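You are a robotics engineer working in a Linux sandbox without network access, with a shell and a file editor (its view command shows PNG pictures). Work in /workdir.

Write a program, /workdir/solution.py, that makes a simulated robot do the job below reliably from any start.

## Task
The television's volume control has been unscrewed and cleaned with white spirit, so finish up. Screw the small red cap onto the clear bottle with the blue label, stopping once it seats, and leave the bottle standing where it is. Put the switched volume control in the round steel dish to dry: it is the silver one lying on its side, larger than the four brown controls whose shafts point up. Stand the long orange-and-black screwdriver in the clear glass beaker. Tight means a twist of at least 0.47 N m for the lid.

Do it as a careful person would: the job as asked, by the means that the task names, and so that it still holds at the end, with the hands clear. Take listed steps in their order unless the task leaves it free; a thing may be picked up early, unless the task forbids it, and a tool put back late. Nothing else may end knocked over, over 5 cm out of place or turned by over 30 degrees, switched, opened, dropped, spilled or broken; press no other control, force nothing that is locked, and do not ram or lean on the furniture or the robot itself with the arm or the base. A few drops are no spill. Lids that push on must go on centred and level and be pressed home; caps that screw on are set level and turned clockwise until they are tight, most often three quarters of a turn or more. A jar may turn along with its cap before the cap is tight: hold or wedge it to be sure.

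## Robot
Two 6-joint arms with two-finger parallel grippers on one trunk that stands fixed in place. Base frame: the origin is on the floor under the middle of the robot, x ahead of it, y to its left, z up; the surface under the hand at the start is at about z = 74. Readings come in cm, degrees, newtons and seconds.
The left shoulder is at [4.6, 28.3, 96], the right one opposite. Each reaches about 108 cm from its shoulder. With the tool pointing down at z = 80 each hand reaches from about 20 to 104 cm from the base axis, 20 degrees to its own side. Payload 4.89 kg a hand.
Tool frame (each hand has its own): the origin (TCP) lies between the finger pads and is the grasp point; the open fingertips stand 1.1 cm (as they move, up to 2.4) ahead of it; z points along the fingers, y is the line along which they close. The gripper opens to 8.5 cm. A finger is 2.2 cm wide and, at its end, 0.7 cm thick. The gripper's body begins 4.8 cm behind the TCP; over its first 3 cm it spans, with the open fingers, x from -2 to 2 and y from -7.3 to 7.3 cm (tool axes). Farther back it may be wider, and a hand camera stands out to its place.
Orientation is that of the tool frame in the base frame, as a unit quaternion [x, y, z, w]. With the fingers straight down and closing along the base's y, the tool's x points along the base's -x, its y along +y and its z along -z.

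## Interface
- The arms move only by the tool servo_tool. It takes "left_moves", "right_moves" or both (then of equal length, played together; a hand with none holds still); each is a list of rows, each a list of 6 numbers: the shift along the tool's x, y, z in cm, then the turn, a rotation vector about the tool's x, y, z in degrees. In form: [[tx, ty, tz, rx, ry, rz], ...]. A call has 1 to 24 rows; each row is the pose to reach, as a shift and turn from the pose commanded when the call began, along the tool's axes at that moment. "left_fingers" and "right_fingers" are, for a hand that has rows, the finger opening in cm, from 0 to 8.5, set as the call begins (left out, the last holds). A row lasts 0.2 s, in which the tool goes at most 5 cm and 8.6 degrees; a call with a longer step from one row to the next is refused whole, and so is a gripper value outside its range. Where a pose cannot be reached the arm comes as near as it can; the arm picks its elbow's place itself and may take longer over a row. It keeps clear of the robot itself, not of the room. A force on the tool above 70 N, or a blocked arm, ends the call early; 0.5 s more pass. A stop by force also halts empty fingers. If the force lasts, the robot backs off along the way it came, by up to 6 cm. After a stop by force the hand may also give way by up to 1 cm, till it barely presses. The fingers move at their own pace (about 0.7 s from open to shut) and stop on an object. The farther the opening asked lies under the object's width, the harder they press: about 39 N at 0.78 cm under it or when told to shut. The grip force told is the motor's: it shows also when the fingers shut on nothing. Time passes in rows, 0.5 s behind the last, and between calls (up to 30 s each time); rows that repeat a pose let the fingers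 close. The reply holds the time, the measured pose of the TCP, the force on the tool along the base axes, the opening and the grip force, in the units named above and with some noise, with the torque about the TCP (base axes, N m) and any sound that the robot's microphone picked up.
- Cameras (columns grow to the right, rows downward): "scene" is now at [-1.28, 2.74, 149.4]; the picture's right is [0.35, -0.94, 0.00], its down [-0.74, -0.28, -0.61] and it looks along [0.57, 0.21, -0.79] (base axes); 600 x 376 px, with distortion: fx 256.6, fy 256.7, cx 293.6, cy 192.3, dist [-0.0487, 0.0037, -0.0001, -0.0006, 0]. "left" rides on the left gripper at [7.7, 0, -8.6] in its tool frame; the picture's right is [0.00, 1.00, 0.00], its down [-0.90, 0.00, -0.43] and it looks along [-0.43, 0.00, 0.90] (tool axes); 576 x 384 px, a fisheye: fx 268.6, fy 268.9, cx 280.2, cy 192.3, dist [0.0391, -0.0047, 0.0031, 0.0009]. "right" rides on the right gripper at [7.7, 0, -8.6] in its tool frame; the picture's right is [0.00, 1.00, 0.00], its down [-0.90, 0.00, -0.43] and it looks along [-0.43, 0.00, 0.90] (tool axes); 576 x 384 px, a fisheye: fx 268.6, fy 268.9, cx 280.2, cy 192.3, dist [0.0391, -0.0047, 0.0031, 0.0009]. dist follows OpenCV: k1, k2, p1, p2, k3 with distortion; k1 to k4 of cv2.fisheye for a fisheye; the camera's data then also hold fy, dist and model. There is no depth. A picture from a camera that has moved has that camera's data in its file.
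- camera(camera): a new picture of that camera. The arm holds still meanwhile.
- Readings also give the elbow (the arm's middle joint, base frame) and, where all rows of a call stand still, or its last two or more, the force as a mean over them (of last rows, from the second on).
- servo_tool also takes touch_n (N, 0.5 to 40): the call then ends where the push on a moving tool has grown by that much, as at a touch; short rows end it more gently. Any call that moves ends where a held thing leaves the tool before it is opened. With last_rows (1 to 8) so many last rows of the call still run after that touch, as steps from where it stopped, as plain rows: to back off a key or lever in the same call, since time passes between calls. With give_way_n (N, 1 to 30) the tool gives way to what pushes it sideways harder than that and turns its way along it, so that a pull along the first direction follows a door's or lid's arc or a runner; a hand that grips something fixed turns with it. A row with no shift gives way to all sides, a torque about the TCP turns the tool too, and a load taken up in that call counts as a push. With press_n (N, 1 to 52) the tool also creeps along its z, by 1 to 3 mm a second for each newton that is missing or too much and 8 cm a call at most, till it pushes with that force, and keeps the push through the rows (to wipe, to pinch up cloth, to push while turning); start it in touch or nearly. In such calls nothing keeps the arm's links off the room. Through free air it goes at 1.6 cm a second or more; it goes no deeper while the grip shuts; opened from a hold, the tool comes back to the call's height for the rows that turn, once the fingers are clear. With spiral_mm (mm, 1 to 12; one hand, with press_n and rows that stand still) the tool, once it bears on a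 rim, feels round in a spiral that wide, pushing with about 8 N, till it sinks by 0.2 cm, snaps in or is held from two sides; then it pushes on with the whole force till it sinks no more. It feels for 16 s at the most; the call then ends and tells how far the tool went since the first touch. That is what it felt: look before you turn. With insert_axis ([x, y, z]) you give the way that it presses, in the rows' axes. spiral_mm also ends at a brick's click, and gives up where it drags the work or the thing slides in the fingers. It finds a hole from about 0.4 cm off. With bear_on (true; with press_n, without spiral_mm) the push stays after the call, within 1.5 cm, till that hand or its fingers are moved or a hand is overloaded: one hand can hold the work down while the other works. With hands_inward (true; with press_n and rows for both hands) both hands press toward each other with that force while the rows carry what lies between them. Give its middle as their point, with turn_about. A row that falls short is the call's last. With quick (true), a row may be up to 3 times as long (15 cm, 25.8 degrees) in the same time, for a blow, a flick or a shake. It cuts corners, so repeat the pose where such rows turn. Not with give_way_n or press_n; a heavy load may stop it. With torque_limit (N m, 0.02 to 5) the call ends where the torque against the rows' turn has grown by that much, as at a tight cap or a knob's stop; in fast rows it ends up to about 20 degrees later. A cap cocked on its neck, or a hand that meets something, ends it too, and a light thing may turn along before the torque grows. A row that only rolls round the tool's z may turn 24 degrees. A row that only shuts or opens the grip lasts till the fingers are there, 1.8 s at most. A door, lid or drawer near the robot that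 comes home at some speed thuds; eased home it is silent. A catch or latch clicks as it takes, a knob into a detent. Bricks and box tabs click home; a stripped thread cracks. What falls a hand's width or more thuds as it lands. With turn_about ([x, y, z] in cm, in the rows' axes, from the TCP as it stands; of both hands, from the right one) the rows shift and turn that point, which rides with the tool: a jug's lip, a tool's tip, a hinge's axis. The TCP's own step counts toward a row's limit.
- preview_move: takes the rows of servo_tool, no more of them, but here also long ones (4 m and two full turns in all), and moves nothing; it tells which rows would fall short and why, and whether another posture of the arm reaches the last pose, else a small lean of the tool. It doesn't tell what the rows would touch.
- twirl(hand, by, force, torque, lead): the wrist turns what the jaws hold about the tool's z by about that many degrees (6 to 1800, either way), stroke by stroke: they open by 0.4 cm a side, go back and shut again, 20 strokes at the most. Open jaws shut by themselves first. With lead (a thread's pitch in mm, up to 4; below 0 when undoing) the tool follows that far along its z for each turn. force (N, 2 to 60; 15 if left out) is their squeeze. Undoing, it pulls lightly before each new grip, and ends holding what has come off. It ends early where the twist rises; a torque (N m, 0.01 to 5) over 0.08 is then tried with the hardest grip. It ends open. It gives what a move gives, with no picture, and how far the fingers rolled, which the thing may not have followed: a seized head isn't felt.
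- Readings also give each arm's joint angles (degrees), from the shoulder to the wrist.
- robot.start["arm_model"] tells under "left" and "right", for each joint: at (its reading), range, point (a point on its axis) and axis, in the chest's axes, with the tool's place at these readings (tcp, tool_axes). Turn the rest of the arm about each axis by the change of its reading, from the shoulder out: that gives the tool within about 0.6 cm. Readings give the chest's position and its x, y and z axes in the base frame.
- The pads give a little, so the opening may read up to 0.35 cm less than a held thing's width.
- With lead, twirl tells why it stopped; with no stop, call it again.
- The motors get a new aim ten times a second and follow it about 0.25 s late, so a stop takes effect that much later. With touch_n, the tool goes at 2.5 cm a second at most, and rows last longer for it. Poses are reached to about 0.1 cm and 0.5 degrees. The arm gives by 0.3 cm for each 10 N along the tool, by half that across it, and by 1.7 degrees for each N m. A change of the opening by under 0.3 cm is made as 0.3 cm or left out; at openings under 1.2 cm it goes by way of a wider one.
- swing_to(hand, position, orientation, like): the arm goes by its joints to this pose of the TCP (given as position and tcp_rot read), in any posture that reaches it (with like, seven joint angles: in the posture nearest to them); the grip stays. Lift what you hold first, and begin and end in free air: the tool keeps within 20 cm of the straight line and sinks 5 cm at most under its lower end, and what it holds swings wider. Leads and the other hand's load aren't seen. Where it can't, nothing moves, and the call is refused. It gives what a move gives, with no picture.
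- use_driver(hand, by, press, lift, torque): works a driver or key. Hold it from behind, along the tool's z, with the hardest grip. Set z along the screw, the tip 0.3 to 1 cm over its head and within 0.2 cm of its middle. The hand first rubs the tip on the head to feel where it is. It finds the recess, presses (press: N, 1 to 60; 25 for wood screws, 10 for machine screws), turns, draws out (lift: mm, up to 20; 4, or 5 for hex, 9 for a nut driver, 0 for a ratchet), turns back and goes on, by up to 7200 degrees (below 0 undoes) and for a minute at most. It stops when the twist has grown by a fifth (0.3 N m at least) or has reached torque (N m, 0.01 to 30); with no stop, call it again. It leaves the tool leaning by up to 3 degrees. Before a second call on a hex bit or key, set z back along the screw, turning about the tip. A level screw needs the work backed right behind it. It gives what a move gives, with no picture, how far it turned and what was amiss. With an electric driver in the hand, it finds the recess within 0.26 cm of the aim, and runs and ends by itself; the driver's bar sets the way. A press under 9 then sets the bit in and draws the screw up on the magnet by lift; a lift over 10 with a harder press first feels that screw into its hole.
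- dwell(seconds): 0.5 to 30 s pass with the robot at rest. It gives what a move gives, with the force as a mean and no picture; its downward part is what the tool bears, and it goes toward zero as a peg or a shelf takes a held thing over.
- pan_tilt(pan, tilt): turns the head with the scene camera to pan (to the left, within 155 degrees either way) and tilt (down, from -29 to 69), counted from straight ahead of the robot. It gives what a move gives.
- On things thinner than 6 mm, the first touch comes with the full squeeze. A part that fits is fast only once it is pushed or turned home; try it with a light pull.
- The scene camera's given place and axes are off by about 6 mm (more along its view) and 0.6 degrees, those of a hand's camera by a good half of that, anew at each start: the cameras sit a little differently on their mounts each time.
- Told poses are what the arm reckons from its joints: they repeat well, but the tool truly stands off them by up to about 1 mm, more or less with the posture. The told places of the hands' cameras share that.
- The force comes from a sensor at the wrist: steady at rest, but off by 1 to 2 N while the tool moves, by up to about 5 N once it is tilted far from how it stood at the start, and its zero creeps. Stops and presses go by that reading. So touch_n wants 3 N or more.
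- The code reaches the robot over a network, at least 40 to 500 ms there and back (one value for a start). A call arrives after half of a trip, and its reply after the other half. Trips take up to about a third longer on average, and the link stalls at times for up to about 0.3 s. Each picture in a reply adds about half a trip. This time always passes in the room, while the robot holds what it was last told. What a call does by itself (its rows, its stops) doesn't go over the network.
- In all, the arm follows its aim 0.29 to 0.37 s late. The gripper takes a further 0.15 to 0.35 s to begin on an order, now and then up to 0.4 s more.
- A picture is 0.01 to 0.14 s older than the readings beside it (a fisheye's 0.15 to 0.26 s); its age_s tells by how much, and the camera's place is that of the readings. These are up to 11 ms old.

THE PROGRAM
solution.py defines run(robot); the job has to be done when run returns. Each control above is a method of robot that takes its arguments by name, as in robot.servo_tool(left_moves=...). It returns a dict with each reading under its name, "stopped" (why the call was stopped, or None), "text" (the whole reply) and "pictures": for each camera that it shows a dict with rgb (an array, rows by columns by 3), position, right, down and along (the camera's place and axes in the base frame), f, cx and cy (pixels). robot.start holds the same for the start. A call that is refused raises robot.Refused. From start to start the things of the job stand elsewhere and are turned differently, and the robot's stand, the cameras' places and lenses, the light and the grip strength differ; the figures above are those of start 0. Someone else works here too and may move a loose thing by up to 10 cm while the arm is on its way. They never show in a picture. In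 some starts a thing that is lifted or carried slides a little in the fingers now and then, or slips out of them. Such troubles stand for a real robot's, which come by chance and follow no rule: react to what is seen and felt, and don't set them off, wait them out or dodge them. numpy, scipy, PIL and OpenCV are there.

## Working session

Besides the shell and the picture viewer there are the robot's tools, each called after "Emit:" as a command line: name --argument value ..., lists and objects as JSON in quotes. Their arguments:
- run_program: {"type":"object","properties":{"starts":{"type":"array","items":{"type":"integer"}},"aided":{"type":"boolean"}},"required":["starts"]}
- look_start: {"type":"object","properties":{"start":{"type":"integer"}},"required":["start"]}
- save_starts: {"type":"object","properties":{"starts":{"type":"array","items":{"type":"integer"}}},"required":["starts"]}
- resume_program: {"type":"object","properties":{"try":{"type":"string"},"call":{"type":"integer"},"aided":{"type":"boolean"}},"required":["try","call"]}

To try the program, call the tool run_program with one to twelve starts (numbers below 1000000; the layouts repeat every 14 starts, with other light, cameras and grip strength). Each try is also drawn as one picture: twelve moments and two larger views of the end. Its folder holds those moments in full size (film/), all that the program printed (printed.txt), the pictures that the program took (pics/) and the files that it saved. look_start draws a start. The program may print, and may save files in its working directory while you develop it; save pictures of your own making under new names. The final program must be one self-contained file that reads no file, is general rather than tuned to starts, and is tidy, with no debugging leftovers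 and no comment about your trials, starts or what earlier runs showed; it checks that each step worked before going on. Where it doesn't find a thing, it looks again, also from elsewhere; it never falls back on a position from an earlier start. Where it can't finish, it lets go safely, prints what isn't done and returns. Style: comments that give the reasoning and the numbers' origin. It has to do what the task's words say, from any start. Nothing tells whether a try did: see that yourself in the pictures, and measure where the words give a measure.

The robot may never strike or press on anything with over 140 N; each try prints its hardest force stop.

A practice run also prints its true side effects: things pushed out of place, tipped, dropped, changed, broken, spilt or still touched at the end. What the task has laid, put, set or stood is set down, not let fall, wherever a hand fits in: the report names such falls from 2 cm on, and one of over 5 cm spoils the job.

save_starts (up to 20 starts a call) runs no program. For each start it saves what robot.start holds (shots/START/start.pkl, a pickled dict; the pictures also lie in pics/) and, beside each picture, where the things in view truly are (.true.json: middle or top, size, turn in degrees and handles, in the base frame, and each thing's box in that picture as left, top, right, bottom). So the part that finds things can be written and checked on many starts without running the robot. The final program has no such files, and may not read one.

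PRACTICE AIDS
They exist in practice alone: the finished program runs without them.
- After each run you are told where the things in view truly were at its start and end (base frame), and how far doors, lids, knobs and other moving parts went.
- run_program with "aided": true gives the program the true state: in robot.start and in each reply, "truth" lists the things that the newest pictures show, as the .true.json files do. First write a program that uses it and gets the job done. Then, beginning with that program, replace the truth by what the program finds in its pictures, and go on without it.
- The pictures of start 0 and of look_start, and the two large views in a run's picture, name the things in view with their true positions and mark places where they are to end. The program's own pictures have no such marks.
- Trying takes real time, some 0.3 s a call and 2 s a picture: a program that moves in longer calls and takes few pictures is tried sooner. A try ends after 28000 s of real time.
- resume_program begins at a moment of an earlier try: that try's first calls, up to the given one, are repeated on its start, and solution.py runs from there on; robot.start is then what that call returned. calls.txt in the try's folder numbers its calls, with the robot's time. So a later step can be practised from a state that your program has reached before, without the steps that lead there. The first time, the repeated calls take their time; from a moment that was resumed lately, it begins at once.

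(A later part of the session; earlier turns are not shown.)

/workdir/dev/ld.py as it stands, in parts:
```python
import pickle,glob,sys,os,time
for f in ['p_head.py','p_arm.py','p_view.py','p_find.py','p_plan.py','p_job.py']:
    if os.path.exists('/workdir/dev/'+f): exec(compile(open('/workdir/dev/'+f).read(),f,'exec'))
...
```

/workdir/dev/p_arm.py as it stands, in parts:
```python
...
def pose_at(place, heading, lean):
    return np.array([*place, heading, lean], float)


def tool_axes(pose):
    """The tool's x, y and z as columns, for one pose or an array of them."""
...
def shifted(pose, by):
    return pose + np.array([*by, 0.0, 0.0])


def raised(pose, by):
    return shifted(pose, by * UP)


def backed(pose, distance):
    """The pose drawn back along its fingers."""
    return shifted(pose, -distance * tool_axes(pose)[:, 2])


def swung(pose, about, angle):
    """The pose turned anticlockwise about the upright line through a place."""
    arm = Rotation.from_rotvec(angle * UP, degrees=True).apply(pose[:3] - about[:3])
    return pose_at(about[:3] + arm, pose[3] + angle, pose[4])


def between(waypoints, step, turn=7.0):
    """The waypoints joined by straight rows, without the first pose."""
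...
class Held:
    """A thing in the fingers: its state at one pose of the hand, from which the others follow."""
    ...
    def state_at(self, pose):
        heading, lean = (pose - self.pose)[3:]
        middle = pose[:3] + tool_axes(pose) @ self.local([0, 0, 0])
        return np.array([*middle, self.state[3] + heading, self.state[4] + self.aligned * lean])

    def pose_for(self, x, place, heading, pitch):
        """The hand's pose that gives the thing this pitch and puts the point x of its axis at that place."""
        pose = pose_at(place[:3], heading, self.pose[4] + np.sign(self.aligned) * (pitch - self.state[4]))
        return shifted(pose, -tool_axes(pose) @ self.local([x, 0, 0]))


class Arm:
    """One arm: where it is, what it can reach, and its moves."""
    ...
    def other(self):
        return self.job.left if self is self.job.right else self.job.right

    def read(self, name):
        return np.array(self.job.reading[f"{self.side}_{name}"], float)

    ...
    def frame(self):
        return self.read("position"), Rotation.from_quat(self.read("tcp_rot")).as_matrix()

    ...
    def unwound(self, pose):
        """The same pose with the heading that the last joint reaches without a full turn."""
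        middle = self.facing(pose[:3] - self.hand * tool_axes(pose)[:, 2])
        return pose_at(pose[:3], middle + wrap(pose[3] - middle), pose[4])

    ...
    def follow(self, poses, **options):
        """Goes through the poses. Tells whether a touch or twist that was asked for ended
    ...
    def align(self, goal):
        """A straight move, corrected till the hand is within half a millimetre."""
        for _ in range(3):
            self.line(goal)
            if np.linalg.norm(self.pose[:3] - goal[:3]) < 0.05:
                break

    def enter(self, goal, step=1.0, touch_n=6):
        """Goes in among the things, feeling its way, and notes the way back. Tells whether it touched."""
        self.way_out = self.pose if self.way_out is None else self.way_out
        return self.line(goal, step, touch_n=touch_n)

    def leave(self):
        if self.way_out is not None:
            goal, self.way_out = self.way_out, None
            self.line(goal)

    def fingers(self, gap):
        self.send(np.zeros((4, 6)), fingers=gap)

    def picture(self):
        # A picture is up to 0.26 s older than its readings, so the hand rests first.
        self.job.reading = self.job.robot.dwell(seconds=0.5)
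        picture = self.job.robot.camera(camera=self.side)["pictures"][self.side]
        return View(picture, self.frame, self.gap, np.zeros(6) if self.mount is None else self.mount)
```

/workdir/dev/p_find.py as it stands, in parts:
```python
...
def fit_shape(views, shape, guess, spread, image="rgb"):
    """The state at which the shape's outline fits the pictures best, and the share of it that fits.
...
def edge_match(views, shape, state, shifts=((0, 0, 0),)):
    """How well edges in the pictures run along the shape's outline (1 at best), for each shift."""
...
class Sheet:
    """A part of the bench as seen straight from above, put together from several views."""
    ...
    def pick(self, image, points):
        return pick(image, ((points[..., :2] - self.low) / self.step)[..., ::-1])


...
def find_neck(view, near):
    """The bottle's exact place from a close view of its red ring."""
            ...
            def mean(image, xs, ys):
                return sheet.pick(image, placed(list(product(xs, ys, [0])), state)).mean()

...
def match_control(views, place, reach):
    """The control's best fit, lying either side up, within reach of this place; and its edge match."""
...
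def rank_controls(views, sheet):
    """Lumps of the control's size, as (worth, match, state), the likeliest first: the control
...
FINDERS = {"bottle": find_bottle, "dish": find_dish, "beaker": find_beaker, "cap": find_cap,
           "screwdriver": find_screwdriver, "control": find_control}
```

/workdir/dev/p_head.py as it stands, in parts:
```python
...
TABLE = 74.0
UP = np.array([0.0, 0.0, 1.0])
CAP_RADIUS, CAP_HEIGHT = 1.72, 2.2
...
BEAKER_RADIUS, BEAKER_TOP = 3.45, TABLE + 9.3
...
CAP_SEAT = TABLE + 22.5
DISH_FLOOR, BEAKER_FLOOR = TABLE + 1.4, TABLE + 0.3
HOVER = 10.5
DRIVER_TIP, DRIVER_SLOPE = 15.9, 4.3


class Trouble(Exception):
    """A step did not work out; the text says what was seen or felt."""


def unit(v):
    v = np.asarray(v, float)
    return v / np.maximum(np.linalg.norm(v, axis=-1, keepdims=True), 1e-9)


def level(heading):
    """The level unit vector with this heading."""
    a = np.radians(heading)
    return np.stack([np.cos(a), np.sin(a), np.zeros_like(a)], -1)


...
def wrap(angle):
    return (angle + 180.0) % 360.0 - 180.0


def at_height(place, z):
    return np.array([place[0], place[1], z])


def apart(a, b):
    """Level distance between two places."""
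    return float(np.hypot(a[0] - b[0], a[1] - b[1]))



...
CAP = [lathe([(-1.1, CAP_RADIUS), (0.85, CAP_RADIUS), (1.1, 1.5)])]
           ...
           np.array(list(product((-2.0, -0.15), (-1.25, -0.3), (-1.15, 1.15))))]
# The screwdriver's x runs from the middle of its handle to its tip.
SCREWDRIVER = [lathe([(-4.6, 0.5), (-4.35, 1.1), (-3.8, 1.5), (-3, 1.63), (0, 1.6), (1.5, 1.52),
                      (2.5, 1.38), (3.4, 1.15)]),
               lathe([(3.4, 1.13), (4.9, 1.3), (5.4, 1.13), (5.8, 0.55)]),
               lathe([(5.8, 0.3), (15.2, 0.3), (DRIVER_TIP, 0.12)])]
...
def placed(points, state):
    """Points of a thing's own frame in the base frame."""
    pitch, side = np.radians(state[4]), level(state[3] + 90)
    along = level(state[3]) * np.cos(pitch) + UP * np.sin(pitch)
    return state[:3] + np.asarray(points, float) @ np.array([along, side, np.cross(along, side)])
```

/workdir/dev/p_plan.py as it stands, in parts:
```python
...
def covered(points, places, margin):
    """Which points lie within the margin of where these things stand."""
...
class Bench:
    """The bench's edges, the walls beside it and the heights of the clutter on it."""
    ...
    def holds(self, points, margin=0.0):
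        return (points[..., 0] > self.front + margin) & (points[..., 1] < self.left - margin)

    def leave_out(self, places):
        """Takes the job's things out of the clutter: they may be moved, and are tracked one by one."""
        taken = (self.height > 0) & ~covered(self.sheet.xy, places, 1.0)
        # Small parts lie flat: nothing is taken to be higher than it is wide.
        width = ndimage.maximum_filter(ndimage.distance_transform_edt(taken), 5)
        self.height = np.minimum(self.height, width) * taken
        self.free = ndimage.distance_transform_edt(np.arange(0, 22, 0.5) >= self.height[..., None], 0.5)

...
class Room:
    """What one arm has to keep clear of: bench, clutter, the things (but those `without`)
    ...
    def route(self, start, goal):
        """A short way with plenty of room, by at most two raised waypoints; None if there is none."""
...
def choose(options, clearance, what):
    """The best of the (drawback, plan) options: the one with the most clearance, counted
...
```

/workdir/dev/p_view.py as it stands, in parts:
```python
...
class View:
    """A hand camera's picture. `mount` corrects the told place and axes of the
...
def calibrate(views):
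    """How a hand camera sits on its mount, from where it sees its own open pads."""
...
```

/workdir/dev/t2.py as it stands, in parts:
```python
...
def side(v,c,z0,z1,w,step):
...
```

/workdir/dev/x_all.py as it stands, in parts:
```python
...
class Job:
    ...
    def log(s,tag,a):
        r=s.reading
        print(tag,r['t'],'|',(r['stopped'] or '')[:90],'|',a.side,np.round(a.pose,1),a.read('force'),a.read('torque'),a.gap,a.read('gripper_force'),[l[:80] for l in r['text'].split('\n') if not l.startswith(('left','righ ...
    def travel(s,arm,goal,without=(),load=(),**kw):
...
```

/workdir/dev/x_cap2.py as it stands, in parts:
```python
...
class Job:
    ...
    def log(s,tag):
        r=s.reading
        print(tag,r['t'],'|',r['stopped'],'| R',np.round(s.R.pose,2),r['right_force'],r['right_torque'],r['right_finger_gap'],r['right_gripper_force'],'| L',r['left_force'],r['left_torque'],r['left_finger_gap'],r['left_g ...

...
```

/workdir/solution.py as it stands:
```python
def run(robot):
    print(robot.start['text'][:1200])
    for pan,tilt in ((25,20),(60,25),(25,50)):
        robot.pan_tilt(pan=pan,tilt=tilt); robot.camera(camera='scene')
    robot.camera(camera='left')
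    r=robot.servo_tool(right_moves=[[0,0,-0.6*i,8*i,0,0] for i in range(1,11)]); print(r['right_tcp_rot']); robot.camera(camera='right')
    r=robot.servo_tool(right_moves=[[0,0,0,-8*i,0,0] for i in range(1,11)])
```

```bash
cd /workdir/dev
cat > p_job.py <<'E'


# ---------------------------------------------------------------- the job

def pinch(state, heading, lean):
    """The pose whose pads hold a low thing's middle, their lowest corners 0.25 cm above what it lies on."""
    a = np.radians(lean)
    floor = DISH_FLOOR if state[2] > DISH_FLOOR + 0.8 else TABLE
    z = floor + 0.25 + 2.3 * np.cos(a) + 1.1 * abs(np.sin(a))
    return pose_at(at_height(state, z) - 1.25 * np.sin(a) * level(heading), heading, lean)


def on_cap(foot, heading, lean):
    """The pose that grips an upright cap with the fingertips just short of its lower edge."""
    return pose_at(foot[:3] + 2.75 * UP - 0.3 * level(heading), heading, lean)


class Job:
    def __init__(self, robot):
        self.robot, self.reading = robot, robot.start
        self.left, self.right = Arm(self, "left"), Arm(self, "right")
        self.bench, self.places, self.wanted = None, {}, list(FINDERS)
        self.surveys, self.control_known = 0, False

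    # ------------------------------------------------ moving and looking

    def travel(self, arm, goal, **options):
        way = Room(arm).route(arm.pose, arm.unwound(goal))
        if way is None:
            raise Trouble(f"the {arm.side} arm has no clear way")
        arm.follow(between(way, *((2.5, 5.0) if arm.held else (4.5, 7.4))), **options)
        arm.way_out = None

    def park(self, arm):
        if np.abs(arm.pose - arm.home).max() > 2:
            self.travel(arm, arm.home)

    def find(self, name, views, sheet):
        """Looks for a thing in these pictures, and notes its state if it is there."""
        sheet.allowed = self.bench.holds(sheet.xy, -2)
        if name == "control":
            others = {other: state for other, state in self.places.items() if other != name}
            sheet.allowed &= ~covered(sheet.xy, others, 0.5)
            if self.control_known:
                sheet.allowed &= self.bench.sheet.pick(self.bench.height, sheet.xy) < 1
        state = FINDERS[name](views, sheet)
        if state is not None:
            self.places[name] = state
        return state

    def spot(self, name, view):
        """Looks as far from a thing's last place as somebody may have moved it."""
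        return self.find(name, [view], Sheet(self.places[name], 18, 0.1))

    def survey(self):
        """Both hands photograph the whole bench from above; each new survey from other places."""
        views, sideways = [], (0, -1, 1)[self.surveys % 3]
        for arm in (self.right, self.left):
            self.park(arm.other)
            taken = []
            for pose in SURVEY[arm.side] + np.array([-3 * abs(sideways), 6 * sideways, 0, 20 * sideways, 0]):
                if Room(arm, gap=8.5).clearance(pose)[0] > 1:
                    self.travel(arm, pose, fingers=8.5)
                    taken.append(arm.picture())
            if arm.mount is None:
                arm.mount, _ = calibrate(taken)
            views += [View(view.picture, view.frame, view.gap, arm.mount) for view in taken]
        self.surveys += 1
        self.bench = self.bench or Bench(views)
        sheet = Sheet((82, -8), (44, 62), 0.2)
        self.places.pop("cap", None)
        for name in self.wanted:
            if name != "control" or self.control_known:
                self.find(name, views, sheet)
        self.bench.leave_out(self.places)
        if not self.control_known:
            self.single_out_control(views, sheet)
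        self.park(self.left)

    def single_out_control(self, views, sheet):
        """Takes a close look at the likeliest lumps. From then on all others count as clutter."""
        sheet.allowed = self.bench.holds(sheet.xy) & ~covered(sheet.xy, self.places, 0.5)
        seen = []
        for _, _, state in rank_controls(views, sheet)[:3]:
            for pose in self.viewpoints(self.left, state, 23, (0, 15, 30, 45))[:1]:
                self.travel(self.left, pose)
                near = Sheet(state, 14, 0.1)
                near.allowed = ~covered(near.xy, self.places, 0.5)
                seen += [(worth, close, state) for worth, _, close in rank_controls([self.left.picture()], near)]
            # The control is worth 0.25 or more, other lumps under 0.15.
            if any(worth > 0.22 for worth, _, _ in seen):
                break
        worth, close, state = max(seen, key=lambda one: one[0], default=(0, None, None))
        if worth > 0.15:
            self.places["control"], self.control_known = close, True
            self.bench.leave_out({"control": state})
            self.bench.leave_out(self.places)

    def viewpoints(self, arm, target, distance, tilts, headings=None, without=(), other_poses=None):
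        """Poses with a free line of sight to the target, the best first, their cameras well apart.
        The target is put 15 degrees off the middle of the picture, away from the fingers."""
        camera, sight = np.array([7.7, 0, -8.6]), np.array([-np.sin(np.radians(10)), 0, np.cos(np.radians(10))])
        line = np.array([(*(camera + t * sight), 1.0) for t in np.arange(6, distance - 7, 3)])
        if headings is None:
            headings = arm.facing(target) + np.array(sorted(range(-150, 151, 25), key=abs))
        options = list(product(enumerate(headings), enumerate(tilts)))
        poses = np.array([pose_at(target[:3], heading, tilt - 10) for (_, heading), (_, tilt) in options])
        poses[:, :3] -= tool_axes(poses) @ (camera + distance * sight)
        free = Room(arm, without, 8.5, line, other_poses).clearance(poses)
        worth = np.minimum(free, 5) - np.array([0.1 * i + 0.4 * j for (i, _), (j, _) in options])
        chosen, cameras = [], poses[:, :3] + tool_axes(poses) @ camera
        for i in np.argsort(-worth):
            if free[i] > 1 and all(np.linalg.norm(cameras[i] - cameras[j]) > 12 for j in chosen):
                chosen.append(i)
        return list(poses[chosen])

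    def locate(self, name, arm):
        """Looks for a thing near its last place, from up to three sides."""
        if name not in self.places:
            raise Trouble(f"the {name} has not been seen")
        target = at_height(self.places[name], min(self.places[name][2], TABLE + 17))
        tilts = (35, 50) if name == "bottle" else (10, 25, 40, 55)
        for pose in self.viewpoints(arm, target, 30, tilts, without=[name])[:3]:
            self.travel(arm, pose, fingers=8.5)
            if self.spot(name, arm.picture()) is not None:
                return
        raise Trouble(f"the {name} is not where it was")

    # ------------------------------------------------ picking up and setting down

    def grip_room(self, arm, name, grip):
        """The clearance on the way down to a grip."""
        return Room(arm, [name], OPENING[name]).along([grip, raised(grip, HOVER)])

    def pick_up(self, name, plan):
        """plan(state) gives arm and grip. The hand looks from above the grip,
        and goes down only when the thing is still where the plan has it."""
        if name not in self.places:
            raise Trouble(f"the {name} has not been seen")
        for _ in range(5):
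            planned = self.places[name]
            arm, grip = plan(planned)
            self.park(arm.other)
            self.travel(arm, raised(grip, HOVER), fingers=OPENING[name])
            view = arm.picture()
            if "beaker" in self.places and apart(self.places["beaker"], grip) < 25:
                self.spot("beaker", view)
            state = self.spot(name, view)
            if state is None:
                self.locate(name, arm)
                continue
            # The control is gripped alike whichever way its shaft points.
            turn = wrap(2 * (state[3] - planned[3])) / 2 if name == "control" else wrap(state[3] - planned[3])
            grip = shifted(swung(grip, planned, turn), at_height(state[:2] - planned[:2], 0))
            if (apart(state, planned) > 2 or abs(turn) > 20 or abs(state[2] - planned[2]) > 0.3
                    or self.grip_room(arm, name, grip) < -0.4):
                continue
            arm.line(raised(grip, HOVER))
            if not arm.enter(grip) or arm.pose[2] < grip[2] + 0.4:
                arm.fingers(0)
                if WIDTH[name][0] < arm.gap < WIDTH[name][1]:
                    arm.held = Held(name, self.places.pop(name), arm.pose)
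                    arm.leave()
                    return arm
                arm.fingers(OPENING[name])
            arm.leave()
        raise Trouble(f"the {name} could not be gripped")

    def lower(self, arm, pose):
        """Lowers the load toward a pose till it touches; gives the height above that pose."""
        if not arm.enter(raised(pose, 1.2), touch_n=5):
            arm.enter(raised(pose, -2), 0.25, 3)
        return arm.pose[2] - pose[2]

    def release(self, arm):
        """Opens the fingers just clear of the load; gives the state in which it is left."""
        held, arm.held = arm.held, None
        self.places[held.name] = held.state_at(arm.pose)
        arm.fingers(arm.gap + 1.7)
        return self.places[held.name]

    def refit(self, arm, views, shape, spread, image):
        """Measures anew how the load sits in the fingers, since it may have slid."""
        guess = arm.held.state_at(arm.pose)
        fits = []
        for along, pitch in product((0, -0.8, 0.8), (0, -10, 10)):
            fits.append(fit_shape(views, shape, [*placed([along, 0, 0], guess), guess[3], guess[4] + pitch],
                                  spread, image))
            if fits[0][1] > 0.9:
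                break
        state, share = max(fits, key=lambda fit: fit[1])
        LOG.append(("refit", [round(f[1], 2) for f in fits]))
        if share < 0.4:
            raise Trouble(f"the {arm.held.name} does not sit in the fingers as it should")
        arm.held.state, arm.held.pose = state, arm.pose

    def let_go(self):
        """Puts back what the hands still hold, and takes them out of the way."""
        for arm in (self.right, self.left):
            if arm.held and arm.gap > 1.5:
                arm.leave()
                self.travel(arm, raised(arm.held.source, HOVER))
                self.lower(arm, arm.held.source)
                self.release(arm)
            elif arm.way_out is not None and arm.gap > 1.5:
                arm.fingers(arm.gap + 1.7)
            arm.held = None
            arm.leave()
        for arm in (self.right, self.left):
            self.park(arm)

    # ------------------------------------------------ the cap

    def cap_bottle(self):
        if "bottle" not in self.places:
            raise Trouble("the bottle has not been seen")
        lean = self.stroke_lean()
        self.pick_up("cap", lambda state: self.plan_cap_grip(state, lean))
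        self.right.held.state[3] = self.right.held.pose[3]
        self.hold_bottle()
        self.set_cap()
        self.tighten(lean)
        self.wanted.remove("cap")
        self.let_go()

    def stroke(self, lean):
        """The grips at the start and at the end of one clockwise stroke on the seated cap."""
        foot = at_height(self.places["bottle"], CAP_SEAT + 0.15)
        return [on_cap(foot, self.right.facing(foot) + side * STROKE / 2, lean) for side in (1, -1)]

    def stroke_lean(self):
        """The bottle's top is too far and too high for fingers that point straight down."""
        room = Room(self.right, ["bottle"], OPENING["cap"])

        def clearance(lean):
            first, last = self.stroke(lean)
            return room.along([raised(first, 6), first, last, raised(last, 6)])

        return choose([(0.02 * lean, lean) for lean in range(25, 56, 5)], clearance, "turn the cap")

    def plan_cap_grip(self, state, lean):
        arm, foot = self.right, at_height(state, TABLE)
        options = [(0.005 * abs(turn), on_cap(foot, arm.facing(foot) + turn, lean)) for turn in range(-150, 151, 10)]
        return arm, choose(options, lambda grip: self.grip_room(arm, "cap", grip), "grip the cap")

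    def over_neck(self, height):
        """The pose that holds the cap level with its mouth this high above the neck."""
        neck = self.places["bottle"]
        return self.right.held.pose_for(-CAP_HEIGHT / 2, neck[:3] + height * UP,
                                        self.right.facing(neck) + STROKE / 2, 90)

    def neck_moved(self, view):
        """Measures the neck's place; tells whether it is far from where it was taken to be."""
        before = self.places["bottle"]
        neck = find_neck(view, before)
        if neck is None:
            self.left.leave()
            self.locate("bottle", self.left)
            return True
        self.places["bottle"] = neck
        return apart(neck, before) > 1.0

    def hold_bottle(self):
        """The right hand brings the cap over the neck and watches it; the left
        one takes the bottle by the label, lightly, from the side."""
        right, left = self.right, self.left
        for _ in range(4):
            self.travel(right, self.over_neck(3))
            if self.neck_moved(right.picture()):
                self.park(left)
                continue
            # The pads have to reach just past the bottle's axis, and the palm has to stay off it.
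            bottle = at_height(self.places["bottle"], TABLE + 12.5)
            room = Room(left, ["bottle"], 8.5, other_poses=between(self.stroke(right.pose[4]), 5, 20))

            def way(heading):
                return [pose_at(bottle - back * level(heading), heading, 65) for back in (9.6, 0.6)]

            before, hold = choose([(0.01 * abs(heading + 45), way(heading)) for heading in range(-90, 31, 5)],
                                  room.along, "hold the bottle")
            self.travel(left, before, fingers=8.5)
            self.neck_moved(right.picture())
            if apart(self.places["bottle"], bottle) > 0.3:
                continue
            if not left.enter(hold, touch_n=5):
                # The bottle is 7.6 cm wide: this makes about 10 N.
                left.fingers(7.0)
                if left.read("gripper_force") > 3:
                    return
                left.fingers(8.5)
            left.leave()
        raise Trouble("the bottle could not be held")

    def set_cap(self):
        """Neck and cap are measured in the same picture, so that the camera's errors cancel."""
        arm = self.right
        arm.way_out = arm.pose
        for _ in range(2):
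            view = arm.picture()
            if self.neck_moved(view):
                raise Trouble("the bottle is not in the left hand")
            self.refit(arm, [view], CAP, (0.5, 0.5, 0.5, 0, 10), "not_red")
            arm.align(self.over_neck(0.8))
        # The cap slides 1.55 cm over the neck before it meets the thread.
        if not arm.enter(self.over_neck(-2.4), 0.25, 4):
            raise Trouble("the cap met no neck")
        if arm.pose[2] > self.over_neck(-1.0)[2]:
            raise Trouble("the cap stands on the neck's rim")

    def torque(self):
        return np.mean([self.robot.dwell(seconds=0.5)["right_torque"][2] for _ in range(2)])

    def tighten(self, lean):
        """Turns the cap stroke by stroke, about the bottle's axis. The sensor's zero shifts with
        the hand's heading, so the twist that counts is the drop when the fingers let go."""
        arm, neck = self.right, self.places["bottle"]
        first, last = self.stroke(lean)
        arm.held, arm.way_out = None, None
        self.left.fingers(6.3)
        zeros, turned, twist = [(first[3], self.torque())], 0.0, 0.0
        while turned < 900:
            while twist < TIGHT and arm.pose[3] > last[3] + 1:
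                # Once the cap seats, the twist grows by about 0.035 N m a degree.
                step = min(np.clip((TIGHT + 0.03 - twist) / 0.04, 2, 14), arm.pose[3] - last[3])
                rows = [swung(arm.pose, neck, -step * share) for share in (0.25, 0.5, 0.75, 1, 1, 1)]
                arm.follow(rows, press_n=6, insert_axis=list(-arm.frame[1][2]))
                turned += step
                twist = max(twist, arm.read("torque")[2] - np.interp(arm.pose[3], *zip(*sorted(zeros))))
                LOG.append((round(turned), round(float(twist), 2), round(float(arm.pose[2]), 2)))
            loaded = self.torque()
            arm.fingers(5.0)
            arm.way_out = raised(arm.pose, 4)
            zeros = [(arm.pose[3], self.torque())]
            twist = loaded - zeros[0][1]
            LOG.append(("twist", round(float(twist), 2)))
            if twist > TIGHT - 0.08:
                if turned < 120:
                    raise Trouble("the cap has jammed")
                return
            for pose in (on_cap(at_height(neck, CAP_SEAT + 0.15), (first[3] + arm.pose[3]) / 2, lean), first):
                arm.align(pose)
                zeros.append((arm.pose[3], self.torque()))
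            arm.way_out = raised(first, 4)
            arm.fingers(0)
            # The bare neck is 2.9 cm wide, and twisting it would break the bottle.
            if not WIDTH["cap"][0] < arm.gap < WIDTH["cap"][1]:
                raise Trouble("the cap has come off the neck")
        raise Trouble("the cap does not get tight")

    # ------------------------------------------------ the control

    def dry_control(self):
        if "dish" not in self.places:
            raise Trouble("the dish has not been seen")
        arm = self.pick_up("control", self.plan_control_grip)
        for _ in range(4):
            dish = self.places["dish"]
            self.travel(arm, raised(self.plan_in_dish(arm, arm.pose[3]), HOVER))
            if self.spot("dish", arm.picture()) is None:
                self.locate("dish", arm.other)
                self.park(arm.other)
            elif apart(self.places["dish"], dish) < 2:
                if abs(self.lower(arm, self.plan_in_dish(arm, arm.pose[3]))) < 0.9:
                    break
                arm.leave()
        else:
            raise Trouble("the dish's floor was not met")
        state = self.release(arm)
        arm.leave()
        view = arm.picture()
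        state, match = match_control([view], at_height(state, DISH_FLOOR + 1.2), 1.5)
        LOG.append(("in dish", round(float(match), 2)))
        self.places["control"] = state
        if self.spot("dish", view) is None or match < 0.2 or apart(state, self.places["dish"]) > 5:
            raise Trouble("the control is not seen in the dish")
        self.wanted.remove("control")
        self.let_go()

    def plan_control_grip(self, state):
        """Across the shaft, on the round cans; end to end only where that has no room."""
        options = []
        for arm, quarter, turn, lean in product((self.left, self.right), range(4), (0, -15, 15), range(-30, 51, 10)):
            grip = arm.unwound(pinch(np.array([*placed([-0.2, 0, 0], state), 0, 0]), state[3] + 90 * quarter + turn, lean))
            drawback = (0.02 * abs(lean) + 0.04 * abs(turn) + 1.5 * (quarter % 2)
                        + 0.002 * abs(grip[3]) + 0.5 * (arm is self.right))
            options.append((drawback, (arm, grip)))
        return choose(options, lambda plan: self.grip_room(plan[0], "control", plan[1]), "grip the control")

    def plan_in_dish(self, arm, heading):
        middle = at_height(self.places["dish"], DISH_FLOOR + 1.2)
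        room = Room(arm, gap=arm.gap + 1.7, load=np.zeros((0, 4)))
        options = [(0.005 * abs(turn), arm.held.pose_for(0, middle, heading + turn, arm.held.state[4]))
                   for turn in range(-180, 180, 15)]
        return choose(options, lambda pose: room.along([pose, raised(pose, HOVER)]), "reach into the dish")

    # ------------------------------------------------ the screwdriver

    def stand_screwdriver(self):
        if "beaker" not in self.places:
            raise Trouble("the beaker has not been seen")
        arm = self.pick_up("screwdriver", self.plan_driver_grip)
        watcher = arm.other
        for _ in range(4):
            beaker = self.places["beaker"]
            heading = self.plan_insertion(arm, arm.held)
            way = self.insertion(arm.held, heading)
            self.travel(arm, way[0])
            view = self.watch(watcher, way)
            if view is None:
                self.locate("beaker", watcher)
            elif apart(self.places["beaker"], beaker) < 2:
                self.refit(arm, [arm.picture(), view], SCREWDRIVER, (1, 0, 1, 0, 10), "rgb")
                if self.insert(arm, self.insertion(arm.held, heading)):
                    break
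            self.park(watcher)
        else:
            raise Trouble("the beaker's floor was not met")
        view = watcher.picture()
        state, _ = fit_shape([view], SCREWDRIVER, self.places["screwdriver"], (1, 1, 0.3, 15, 6))
        LOG.append(("stands", round(float(edge_match([view], SCREWDRIVER, state)[0]), 2)))
        self.wanted.remove("screwdriver")
        self.let_go()

    def plan_driver_grip(self, state):
        """From the handle's end, the camera toward the tip, leaning so that the
        hand still points downward once the screwdriver is upright."""
        def clearance(plan):
            arm, grip = plan
            free = self.grip_room(arm, "screwdriver", grip)
            try:
                if free > -0.3:
                    self.plan_insertion(arm, Held("screwdriver", state, grip))
            except Trouble:
                return -np.inf
            return free

        options = [(0.03 * abs(lean + 40) + 1.0 * (arm is self.left), (arm, pinch(state, state[3] + 180, lean)))
                   for arm in (self.right, self.left) for lean in range(-50, 11, 10)]
        return choose(options, clearance, "grip the screwdriver")

    def insertion(self, held, heading):
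        """Poses over the beaker, with the tip on its floor, leaning on its rim, and clear of it. Left alone,
        the screwdriver rests with its tip at the wall and leans by 28 degrees, so it is put nearly so."""
        beaker = self.places["beaker"]
        tip = at_height(beaker, BEAKER_FLOOR) - 2.0 * level(heading)
        over, down, leaning = (held.pose_for(DRIVER_TIP, place, heading, tilt - 90) for place, tilt in
                               ((at_height(beaker, BEAKER_TOP + 2.5), 12), (tip, 12), (tip, 24)))
        return [over, down, leaning, backed(leaning, 7)]

    def plan_insertion(self, arm, held):
        room = Room(arm, ["screwdriver"], 5.0, np.zeros((0, 4)))
        facing = arm.facing(self.places["beaker"])
        return choose([(0.005 * abs(turn), facing + turn) for turn in range(-160, 161, 20)],
                      lambda heading: room.along(self.insertion(held, heading)), "reach over the beaker")

    def watch(self, arm, way):
        """Brings the free hand to where it sees beaker and screwdriver from the side; gives its picture."""
        target = at_height(self.places["beaker"], BEAKER_TOP + 5)
        headings = [way[0][3] + side * turn for turn in (90, 110, 70, 130, 50, 150) for side in (1, -1)]
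        for pose in self.viewpoints(arm, target, 34, (50, 60, 40), headings, ["beaker"], np.array(way))[:2]:
            self.travel(arm, pose, fingers=8.5)
            view = arm.picture()
            if self.spot("beaker", view) is not None:
                return view
        return None

    def insert(self, arm, way):
        """Stands the screwdriver in the beaker, or comes back up if that is not there."""
        over, down, leaning, clear = way
        beaker = self.places["beaker"]
        arm.line(over)
        height = self.lower(arm, down)
        seen = self.spot("beaker", arm.other.picture())
        LOG.append(("floor", round(float(height), 2)))
        if abs(height) > 1.2 or seen is None or apart(seen, beaker) > 1.2:
            arm.leave()
            return False
        arm.follow(between([arm.pose, arm.unwound(raised(leaning, height))], 0.5, 2))
        self.release(arm)
        arm.way_out = raised(clear, height)
        arm.leave()
        return True

    # ------------------------------------------------ all together

    def attempt(self, step):
        """Tries a step up to five times, each after a fresh look; gives the last trouble if it fails."""
        trouble = None
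        for _ in range(5):
            try:
                if trouble:
                    self.let_go()
                if trouble or not self.surveys:
                    self.survey()
                return step()
            except (Trouble, self.robot.Refused) as error:
                trouble = error
                print(f"Trouble: {error}.")
        return trouble


def run(robot):
    job = Job(robot)
    for step, text in ((job.cap_bottle, "the cap is not screwed on"),
                       (job.dry_control, "the volume control is not in the dish"),
                       (job.stand_screwdriver, "the screwdriver is not in the beaker")):
        trouble = job.attempt(step)
        if trouble:
            print(f"Not done: {text}, since {trouble}.")
            job.let_go()
E
python - <<'E'
s=open('p_head.py').read()
s=s.replace("HOVER = 10.5\n","""HOVER = 10.5
STROKE, TIGHT = 70, 0.62
OPENING = {"cap": 5.5, "control": 6.5, "screwdriver": 5.5}
WIDTH = {"cap": (3.15, 3.75), "control": (1.8, 6.2), "screwdriver": (3.0, 3.6)}
SURVEY = {"right": [(54, -28, 104, 0, -22), (68, -44, 108, 0, 0), (68, -12, 108, 0, 0), (90, -22, 108, 5, 10)],
          "left": [(56, 16, 104, 0, -22), (63, 29, 108, 0, 0), (80, 4, 108, -10, 0), (94, 20, 106, -10, 15)]}
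""")
open('p_head.py','w').write(s)
E
cat > d_log.py <<'E'


# ================= development wrapper (not part of the final program)
import pickle, time, traceback
LOG = []
NAMES={'lid':'cap','white spirit bottle':'bottle','switched volume control':'control','steel parts dish':'dish','cross screwdriver':'screwdriver','lab beaker':'beaker'}
_T, _SHOTS, _OUT, _TAG, _JOB = {}, [], [], ['survey'], [None]
def _say(*a, loud=False):
    line=f"{_JOB[0].reading['t']:6.1f} "+' '.join(str(x) for x in a); _OUT.append(line)
    if loud: print(line)
def _flush():
    if LOG: _say('     ', ' '.join(str(x) for x in LOG)); LOG.clear()
def _upd(r):
    for t in r.get('truth',[]):
        if t['name'] in NAMES:
            n=NAMES[t['name']]; old=_T.get(n); _T[n]=t
            if old and apart(old['centre'],t['centre'])>1 and n in _JOB[0].places: _say('TRUTH moved',n,old['centre'],t['centre'])
def _true(n):
    t=_T[n]; return np.array([*(t['handles'][0] if n=='screwdriver' else t['centre']),t['yaw'],0.])
def _err(n,s):
    if s is None: return 'NONE'
    txt=str(np.round(s,1))
    if n in _T: t=_true(n); txt+=f' err {np.round(s[:3]-t[:3],2)}'+(f' {wrap(s[3]-t[3]):.0f}' if n in('control','screwdriver') else '')
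    if n=='screwdriver' and n in _T:
        d=unit(np.array(_T[n]['centre'])-_true(n)[:3]); txt+=f' truepitch {np.degrees(np.arcsin(d[2])):.1f}'
    return txt
def _wrap(cls,name,after=None,tag=False):
    f=getattr(cls,name)
    def g(self,*a,**k):
        if tag: _flush(); _TAG.append(name+(' '+a[0] if a and isinstance(a[0],str) else '')); _say('>',_TAG[-1])
        try: r=f(self,*a,**k)
        finally:
            if tag: _TAG.pop()
        if after: after(self,r,*a,**k)
        _flush(); return r
    setattr(cls,name,g)
_pic=Arm.picture
def _picture(self):
    robot=self.job.robot; cam=robot.camera; got=[]
    class P:
        def __getattr__(s,n): return getattr(robot,n)
        def camera(s,**k): got.append(cam(**k)); return got[-1]
    self.job.robot=P()
    try: v=_pic(self)
    finally: self.job.robot=robot
    _upd(got[0]); j=self.job
    _SHOTS.append((_TAG[-1],self.side,v.picture,{k:x for k,x in j.reading.items() if k not in('pictures','truth')},dict(_T),{n:s.copy() for n,s in j.places.items()},[(a.side,a.held.name,a.held.state_at(a.pose)) for a in (j.left,j.right) if a.held]))
    _say(f'  pic{len(_SHOTS)-1}',self.side,np.round(self.pose,1)); return v
Arm.picture=_picture
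_send=Arm.send
def _sendl(self,rows,fingers=None,**k):
    r=_send(self,rows,fingers,**k); rd=self.job.reading
    heard=[l for l in rd['text'].split('\n') if 'heard' in l]
    if r or heard or not np.any(rows): _say('  ',self.side,np.round(self.pose,2),'F',self.read('force'),'gap',self.gap,self.read('gripper_force'),(r or '')[:80],heard)
    return r
Arm.send=_sendl
_wrap(Job,'find',lambda j,r,n,*a:_say('  find',n,_err(n,r)))
_wrap(Job,'neck_moved',lambda j,r,v:_say('  neck',_err('bottle',j.places['bottle']),np.round(j.places['bottle'][:2],2)))
_wrap(Job,'refit',lambda j,r,arm,*a:_say('  refit',_err(arm.held.name,arm.held.state)))
_wrap(Job,'single_out_control',lambda j,r,*a:_say('  control',_err('control',j.places.get('control')),'bench',j.bench.front,j.bench.left),True)
for _n in ('survey','locate','pick_up','let_go','hold_bottle','set_cap','tighten','dry_control','stand_screwdriver','watch','insert','turn_cap_over','regain_cap'):
    if hasattr(Job,_n): _wrap(Job,_n,None,True)
_init=Job.__init__
def _initl(self,robot): _init(self,robot); _JOB[0]=self
Job.__init__=_initl
_tinit=Trouble.__init__
def _tl(self,*a):
    _tinit(self,*a)
    if 'reach over' not in a[0]: _flush(); _say('TROUBLE',*a)
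Trouble.__init__=_tl
_run=run
def run(robot):
    np.set_printoptions(suppress=True,linewidth=200); t0=time.process_time()
    try: _run(robot)
    except Exception: _OUT.append(traceback.format_exc()); print(traceback.format_exc()[-600:])
    finally:
        _flush(); _say('end cpu',round(time.process_time()-t0),'pics',len(_SHOTS),loud=True)
        open('log.txt','w').write('\n'.join(_OUT)+'\n'); pickle.dump(_SHOTS,open('shots.pkl','wb')); pickle.dump({a.side:a.mount for a in (_JOB[0].left,_JOB[0].right)},open('mount.pkl','wb'))
E
cat > build.sh <<'E'
#!/bin/bash
cd /workdir/dev
if [ "$1" = dev ]; then cat p_head.py p_arm.py p_view.py p_find.py p_plan.py p_job.py d_log.py $2 > ../solution.py
else cat p_head.py p_arm.py p_view.py p_find.py p_plan.py p_job.py | grep -v '^ *LOG\.append' > ../solution.py; fi
python -m pyflakes ../solution.py 2>/dev/null || python -c "import ast;ast.parse(open('/workdir/solution.py').read())"
E
chmod +x build.sh; ./build.sh dev; wc ../solution.py
```

```text
 1557  8921 75794 ../solution.py
```

Emit:
run_program --starts '[1]' --aided true

```text
start 1: the program ran to its end; ended at 145 s after 82 calls; force stops 0; side effects: spirit is still touched; spirit/cap is still touched; picture: runs/012_start1/film.png
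truly, at the start (base frame, cm): white spirit bottle middle [87.5, -5.9, 86.1], turned -145.0 degrees; switched volume control middle [97.3, 4.5, 75.2], turned -58.0 degrees; steel parts dish middle [55.8, 28.7, 76.1], turned -167.0 degrees; cross screwdriver middle [62.4, -7.6, 75.5], turned -73.0 degrees; lab beaker middle [69.0, -36.8, 78.7], turned 94.0 degrees; lid middle [70.0, 10.0, 75.1], turned -90.0 degrees
truly, at the end (base frame, cm): white spirit bottle middle [87.5, -5.9, 86.1], turned -146.0 degrees; switched volume control middle [97.3, 4.5, 75.2], turned -58.0 degrees; steel parts dish middle [55.8, 28.7, 76.1], turned -167.0 degrees; cross screwdriver middle [62.4, -7.6, 75.5], turned -73.0 degrees; lab beaker middle [69.0, -36.8, 78.7], turned 94.0 degrees; lid middle [64.2, 5.1, 85.7], turned -90.0 degrees; turret board middle [83.0, -17.5, 74.9], turned -96.0 degrees; volume shaft middle [99.4, 2.3, 75.2], turned to 0.0 degrees (shut 0.0, open 300.0); meter range dial middle [103.3, -17.5, 79.1], turned to 0.0 degrees (shut 0.0, open 180.0); component meter middle [103.5, -17.5, 76.6], turned -90.0 degrees; small electrolytic capacitor middle [90.8, 17.6, 74.3], turned -55.0 degrees; circuit board middle [82.5, -28.5, 74.8], turned -86.0 degrees; orange-white-red resistor middle [85.7, 17.7, 74.2], turned -62.0 degrees; brown-black-brown resistor middle [86.6, 18.3, 74.2], turned -60.0 degrees; brown-red-red resistor middle [87.5, 18.5, 74.2], turned -60.0 degrees; small electrolytic capacitor middle [91.6, 18.6, 74.3], turned -56.0 degrees
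truly, parts that move: soldering station switch turns from 0 (shut) to 24 (open) degrees: -0 at the start, -0 to -0 on the way, -0 at the end; meter range dial turns from 0 (shut) to 180 (open) degrees: 0 at the start, 0 to 0 on the way, 0 at the end; temperature dial turns from 0 (shut) to 270 (open) degrees: 0 at the start, 0 to 0 on the way, 0 at the end; nylon tuning sleeve turns from 0 (shut) to 300 (open) degrees: -0 at the start, -0 to -0 on the way, -0 at the end; volume shaft turns from 0 (shut) to 300 (open) degrees: 0 at the start, 0 to 0 on the way, 0 at the end; 1M control shaft turns from 0 (shut) to 280 (open) degrees: 0 at the start, 0 to 0 on the way, 0 at the end; 50K control shaft turns from 0 (shut) to 280 (open) degrees: 0 at the start, 0 to 0 on the way, 0 at the end; 250K control shaft turns from 0 (shut) to 280 (open) degrees: 0 at the start, 0 to 0 on the way, 0 at the end
Trouble: the cap stands on the neck's rim.
Trouble: row 1 steps farther than a row can; nothing moved.
Trouble: row 1 steps farther than a row can; nothing moved.
Trouble: row 1 steps farther than a row can; nothing moved.
Trouble: row 1 steps farther than a row can; nothing moved.
Not done: the cap is not screwed on, since row 1 steps farther than a row can; nothing moved.
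low
    stopped = self.send(np.hstack([(part[:, :3] - place) @ axes, turns]), **options)
  File "solution.py", line 1531, in _sendl
    r=_send(self,rows,fingers,**k); rd=self.job.reading
  File "solution.py", line 286, in send
    self.job.reading = self.job.robot.servo_tool(**options)
                       ~~~~~~~~~~~~~~~~~~~~~~~~~^^^^^^^^^^^
    return self._answer()
           ~~~~~~~~~~~~^^
Refused: row 1 steps farther than a row can; nothing moved

 144.6 end cpu 14 pics 14
```

```bash
cd /workdir/runs/012_start1; cut -c1-220 log.txt | head -70; tail -8 calls.txt | cut -c1-300
```

```text
   0.0 > survey
   5.7   pic0 right [ 54.1 -28.  104.1  -0.1 -21.8]
   9.8   pic1 right [ 68.  -44.1 107.9  -0.1  -0.3]
  14.6   pic2 right [ 67.9 -11.9 108.1   0.3   0.1]
  19.1   pic3 right [ 90.  -22.  108.    4.7  10.1]
  28.1   pic4 left [ 56.   16.1 104.   -0.1 -21.8]
  32.9   pic5 left [ 63.   29.  108.   -0.   -0.2]
  38.3   pic6 left [ 80.    4.1 108.   -9.6   0. ]
  43.3   pic7 left [ 94.1  19.9 106.  -10.2  15.1]
  43.3   find bottle [87.2 -5.8 98.3  0.  90. ] err [-0.3  0.1 12.2]
  43.3       [0.32, 0.05]
  43.3   find dish [55.8 28.6 78.2  0.  90. ] err [ 0.  -0.1  2.1]
  43.3       [0.68, 0.29]
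  43.3   find beaker [ 68.8 -36.6  83.3   0.   90. ] err [-0.2  0.2  4.6]
  43.3       [0.63, 0.44]
  43.3   find cap [69.7 10.1 75.1  0.  90. ] err [-0.29  0.14  0.  ]
  43.3       [0.88, 0.53]
  43.3   find screwdriver [ 60.3  -2.4  75.5 287.   -4.3] err [-0.37 -0.17  0.  ] -0 truepitch 0.0
  43.3       [0.4, 0.09, 0.68, 0.35]
  43.3 > single_out_control
  57.2   pic8 left [ 93.2   8.   88.8 -39.4  35. ]
  57.2   control [ 97.2   4.8  75.2 303.1   0. ] err [-0.06  0.35  0.  ] 1 bench 49.0 53.5
  57.2       [(0.47, 0.51), (0.23, 0.44)] [(0.54, 0.61), (0.1, 0.34)]
  63.7       ('turn the cap', 2.0)
  63.7 > pick_up cap
  68.9   pic9 right [69.5  9.9 87.3 29.7 24.9]
  68.9   find cap [69.8  9.9 75.1  0.  90. ] err [-0.2  -0.12  0.  ]
  68.9       ('grip the cap', 2.5) [0.79, 0.59]
  78.1    right [69.59  9.69 76.72 30.3  25.12] F [ 0.5 -0.4  0.2] gap 3.46 31.7  []
  80.6 > hold_bottle
  86.9   pic10 right [ 87.1  -6.1 104.1  50.   24.9]
  86.9   neck [87.4 -5.8 98.3  0.  90. ] err [-0.08  0.06 12.2 ] [87.42 -5.84]
  86.9       0.71 0.31
  92.5   pic11 right [ 87.1  -6.1 104.   50.   24.9]
  92.5   neck [87.4 -5.8 98.3  0.  90. ] err [-0.1   0.05 12.2 ] [87.4  -5.85]
  92.5       ('hold the bottle', 2.5) 0.73 0.33
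  99.7    left [ 87.01  -5.4   86.61 -44.96  65.13] F [ 2.1  4.  -3.2] gap 7.26 8.6  []
  99.7 > set_cap
 101.0   pic12 right [ 87.   -6.1 104.   50.   24.9]
 101.0   neck [87.4 -5.8 98.3  0.  90. ] err [-0.08  0.07 12.2 ] [87.42 -5.83]
 101.0       0.82 0.34
 101.0   refit [ 87.3  -5.8 102.3  50.   88.2] err [-0.15 -0.06 -0.07]
 101.0       ('refit', [1.0])
 106.3   pic13 right [ 87.2  -6.2 101.8  50.4  26.9]
 106.3   neck [87.5 -5.8 98.3  0.  90. ] err [-0.02  0.09 12.2 ] [87.48 -5.81]
 106.3       0.8 0.35
 106.3   refit [ 87.4  -5.9 100.1  50.4  90.1] err [-0.17 -0.03 -0.05]
 106.3       ('refit', [1.0])
 112.3    right [ 87.18  -6.15 101.05  50.42  26.9 ] F [ 0.   0.5 -0.2] gap 3.46 31.9 stopped in row 6 (right hand): the force on the tool changed by as much as was a []
 112.3 TROUBLE the cap stands on the neck's rim
 112.3 > let_go
 123.1 > let_go
 128.4 > let_go
 133.8 > let_go
 139.2 > let_go
Traceback (most recent call last):
  File "solution.py", line 1553, in run
    try: _run(robot)
         ~~~~^^^^^^^
  File "solution.py", line 1479, in run
    job.let_go()
    ~~~~~~~~~~^^
  File "solution.py", line 1510, in g
    try: r=f(self,*a,**k)
           ~^^^^^^^^^^^^^
  File "solution.py", line 1172, in let_go
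    self.lower(arm, arm.held.source)
    ~~~~~~~~~~^^^^^^^^^^^^^^^^^^^^^^
  File "solution.py", line 1141, in lower
    arm.enter(raised(pose, -2), 0.25, 3)
70 135.3 s servo_tool
71 136.8 s servo_tool
72 137.9 s servo_tool
73 139.2 s servo_tool
74 140.7 s servo_tool
75 142.1 s servo_tool
76 143.2 s servo_tool
77 144.6 s servo_tool
```

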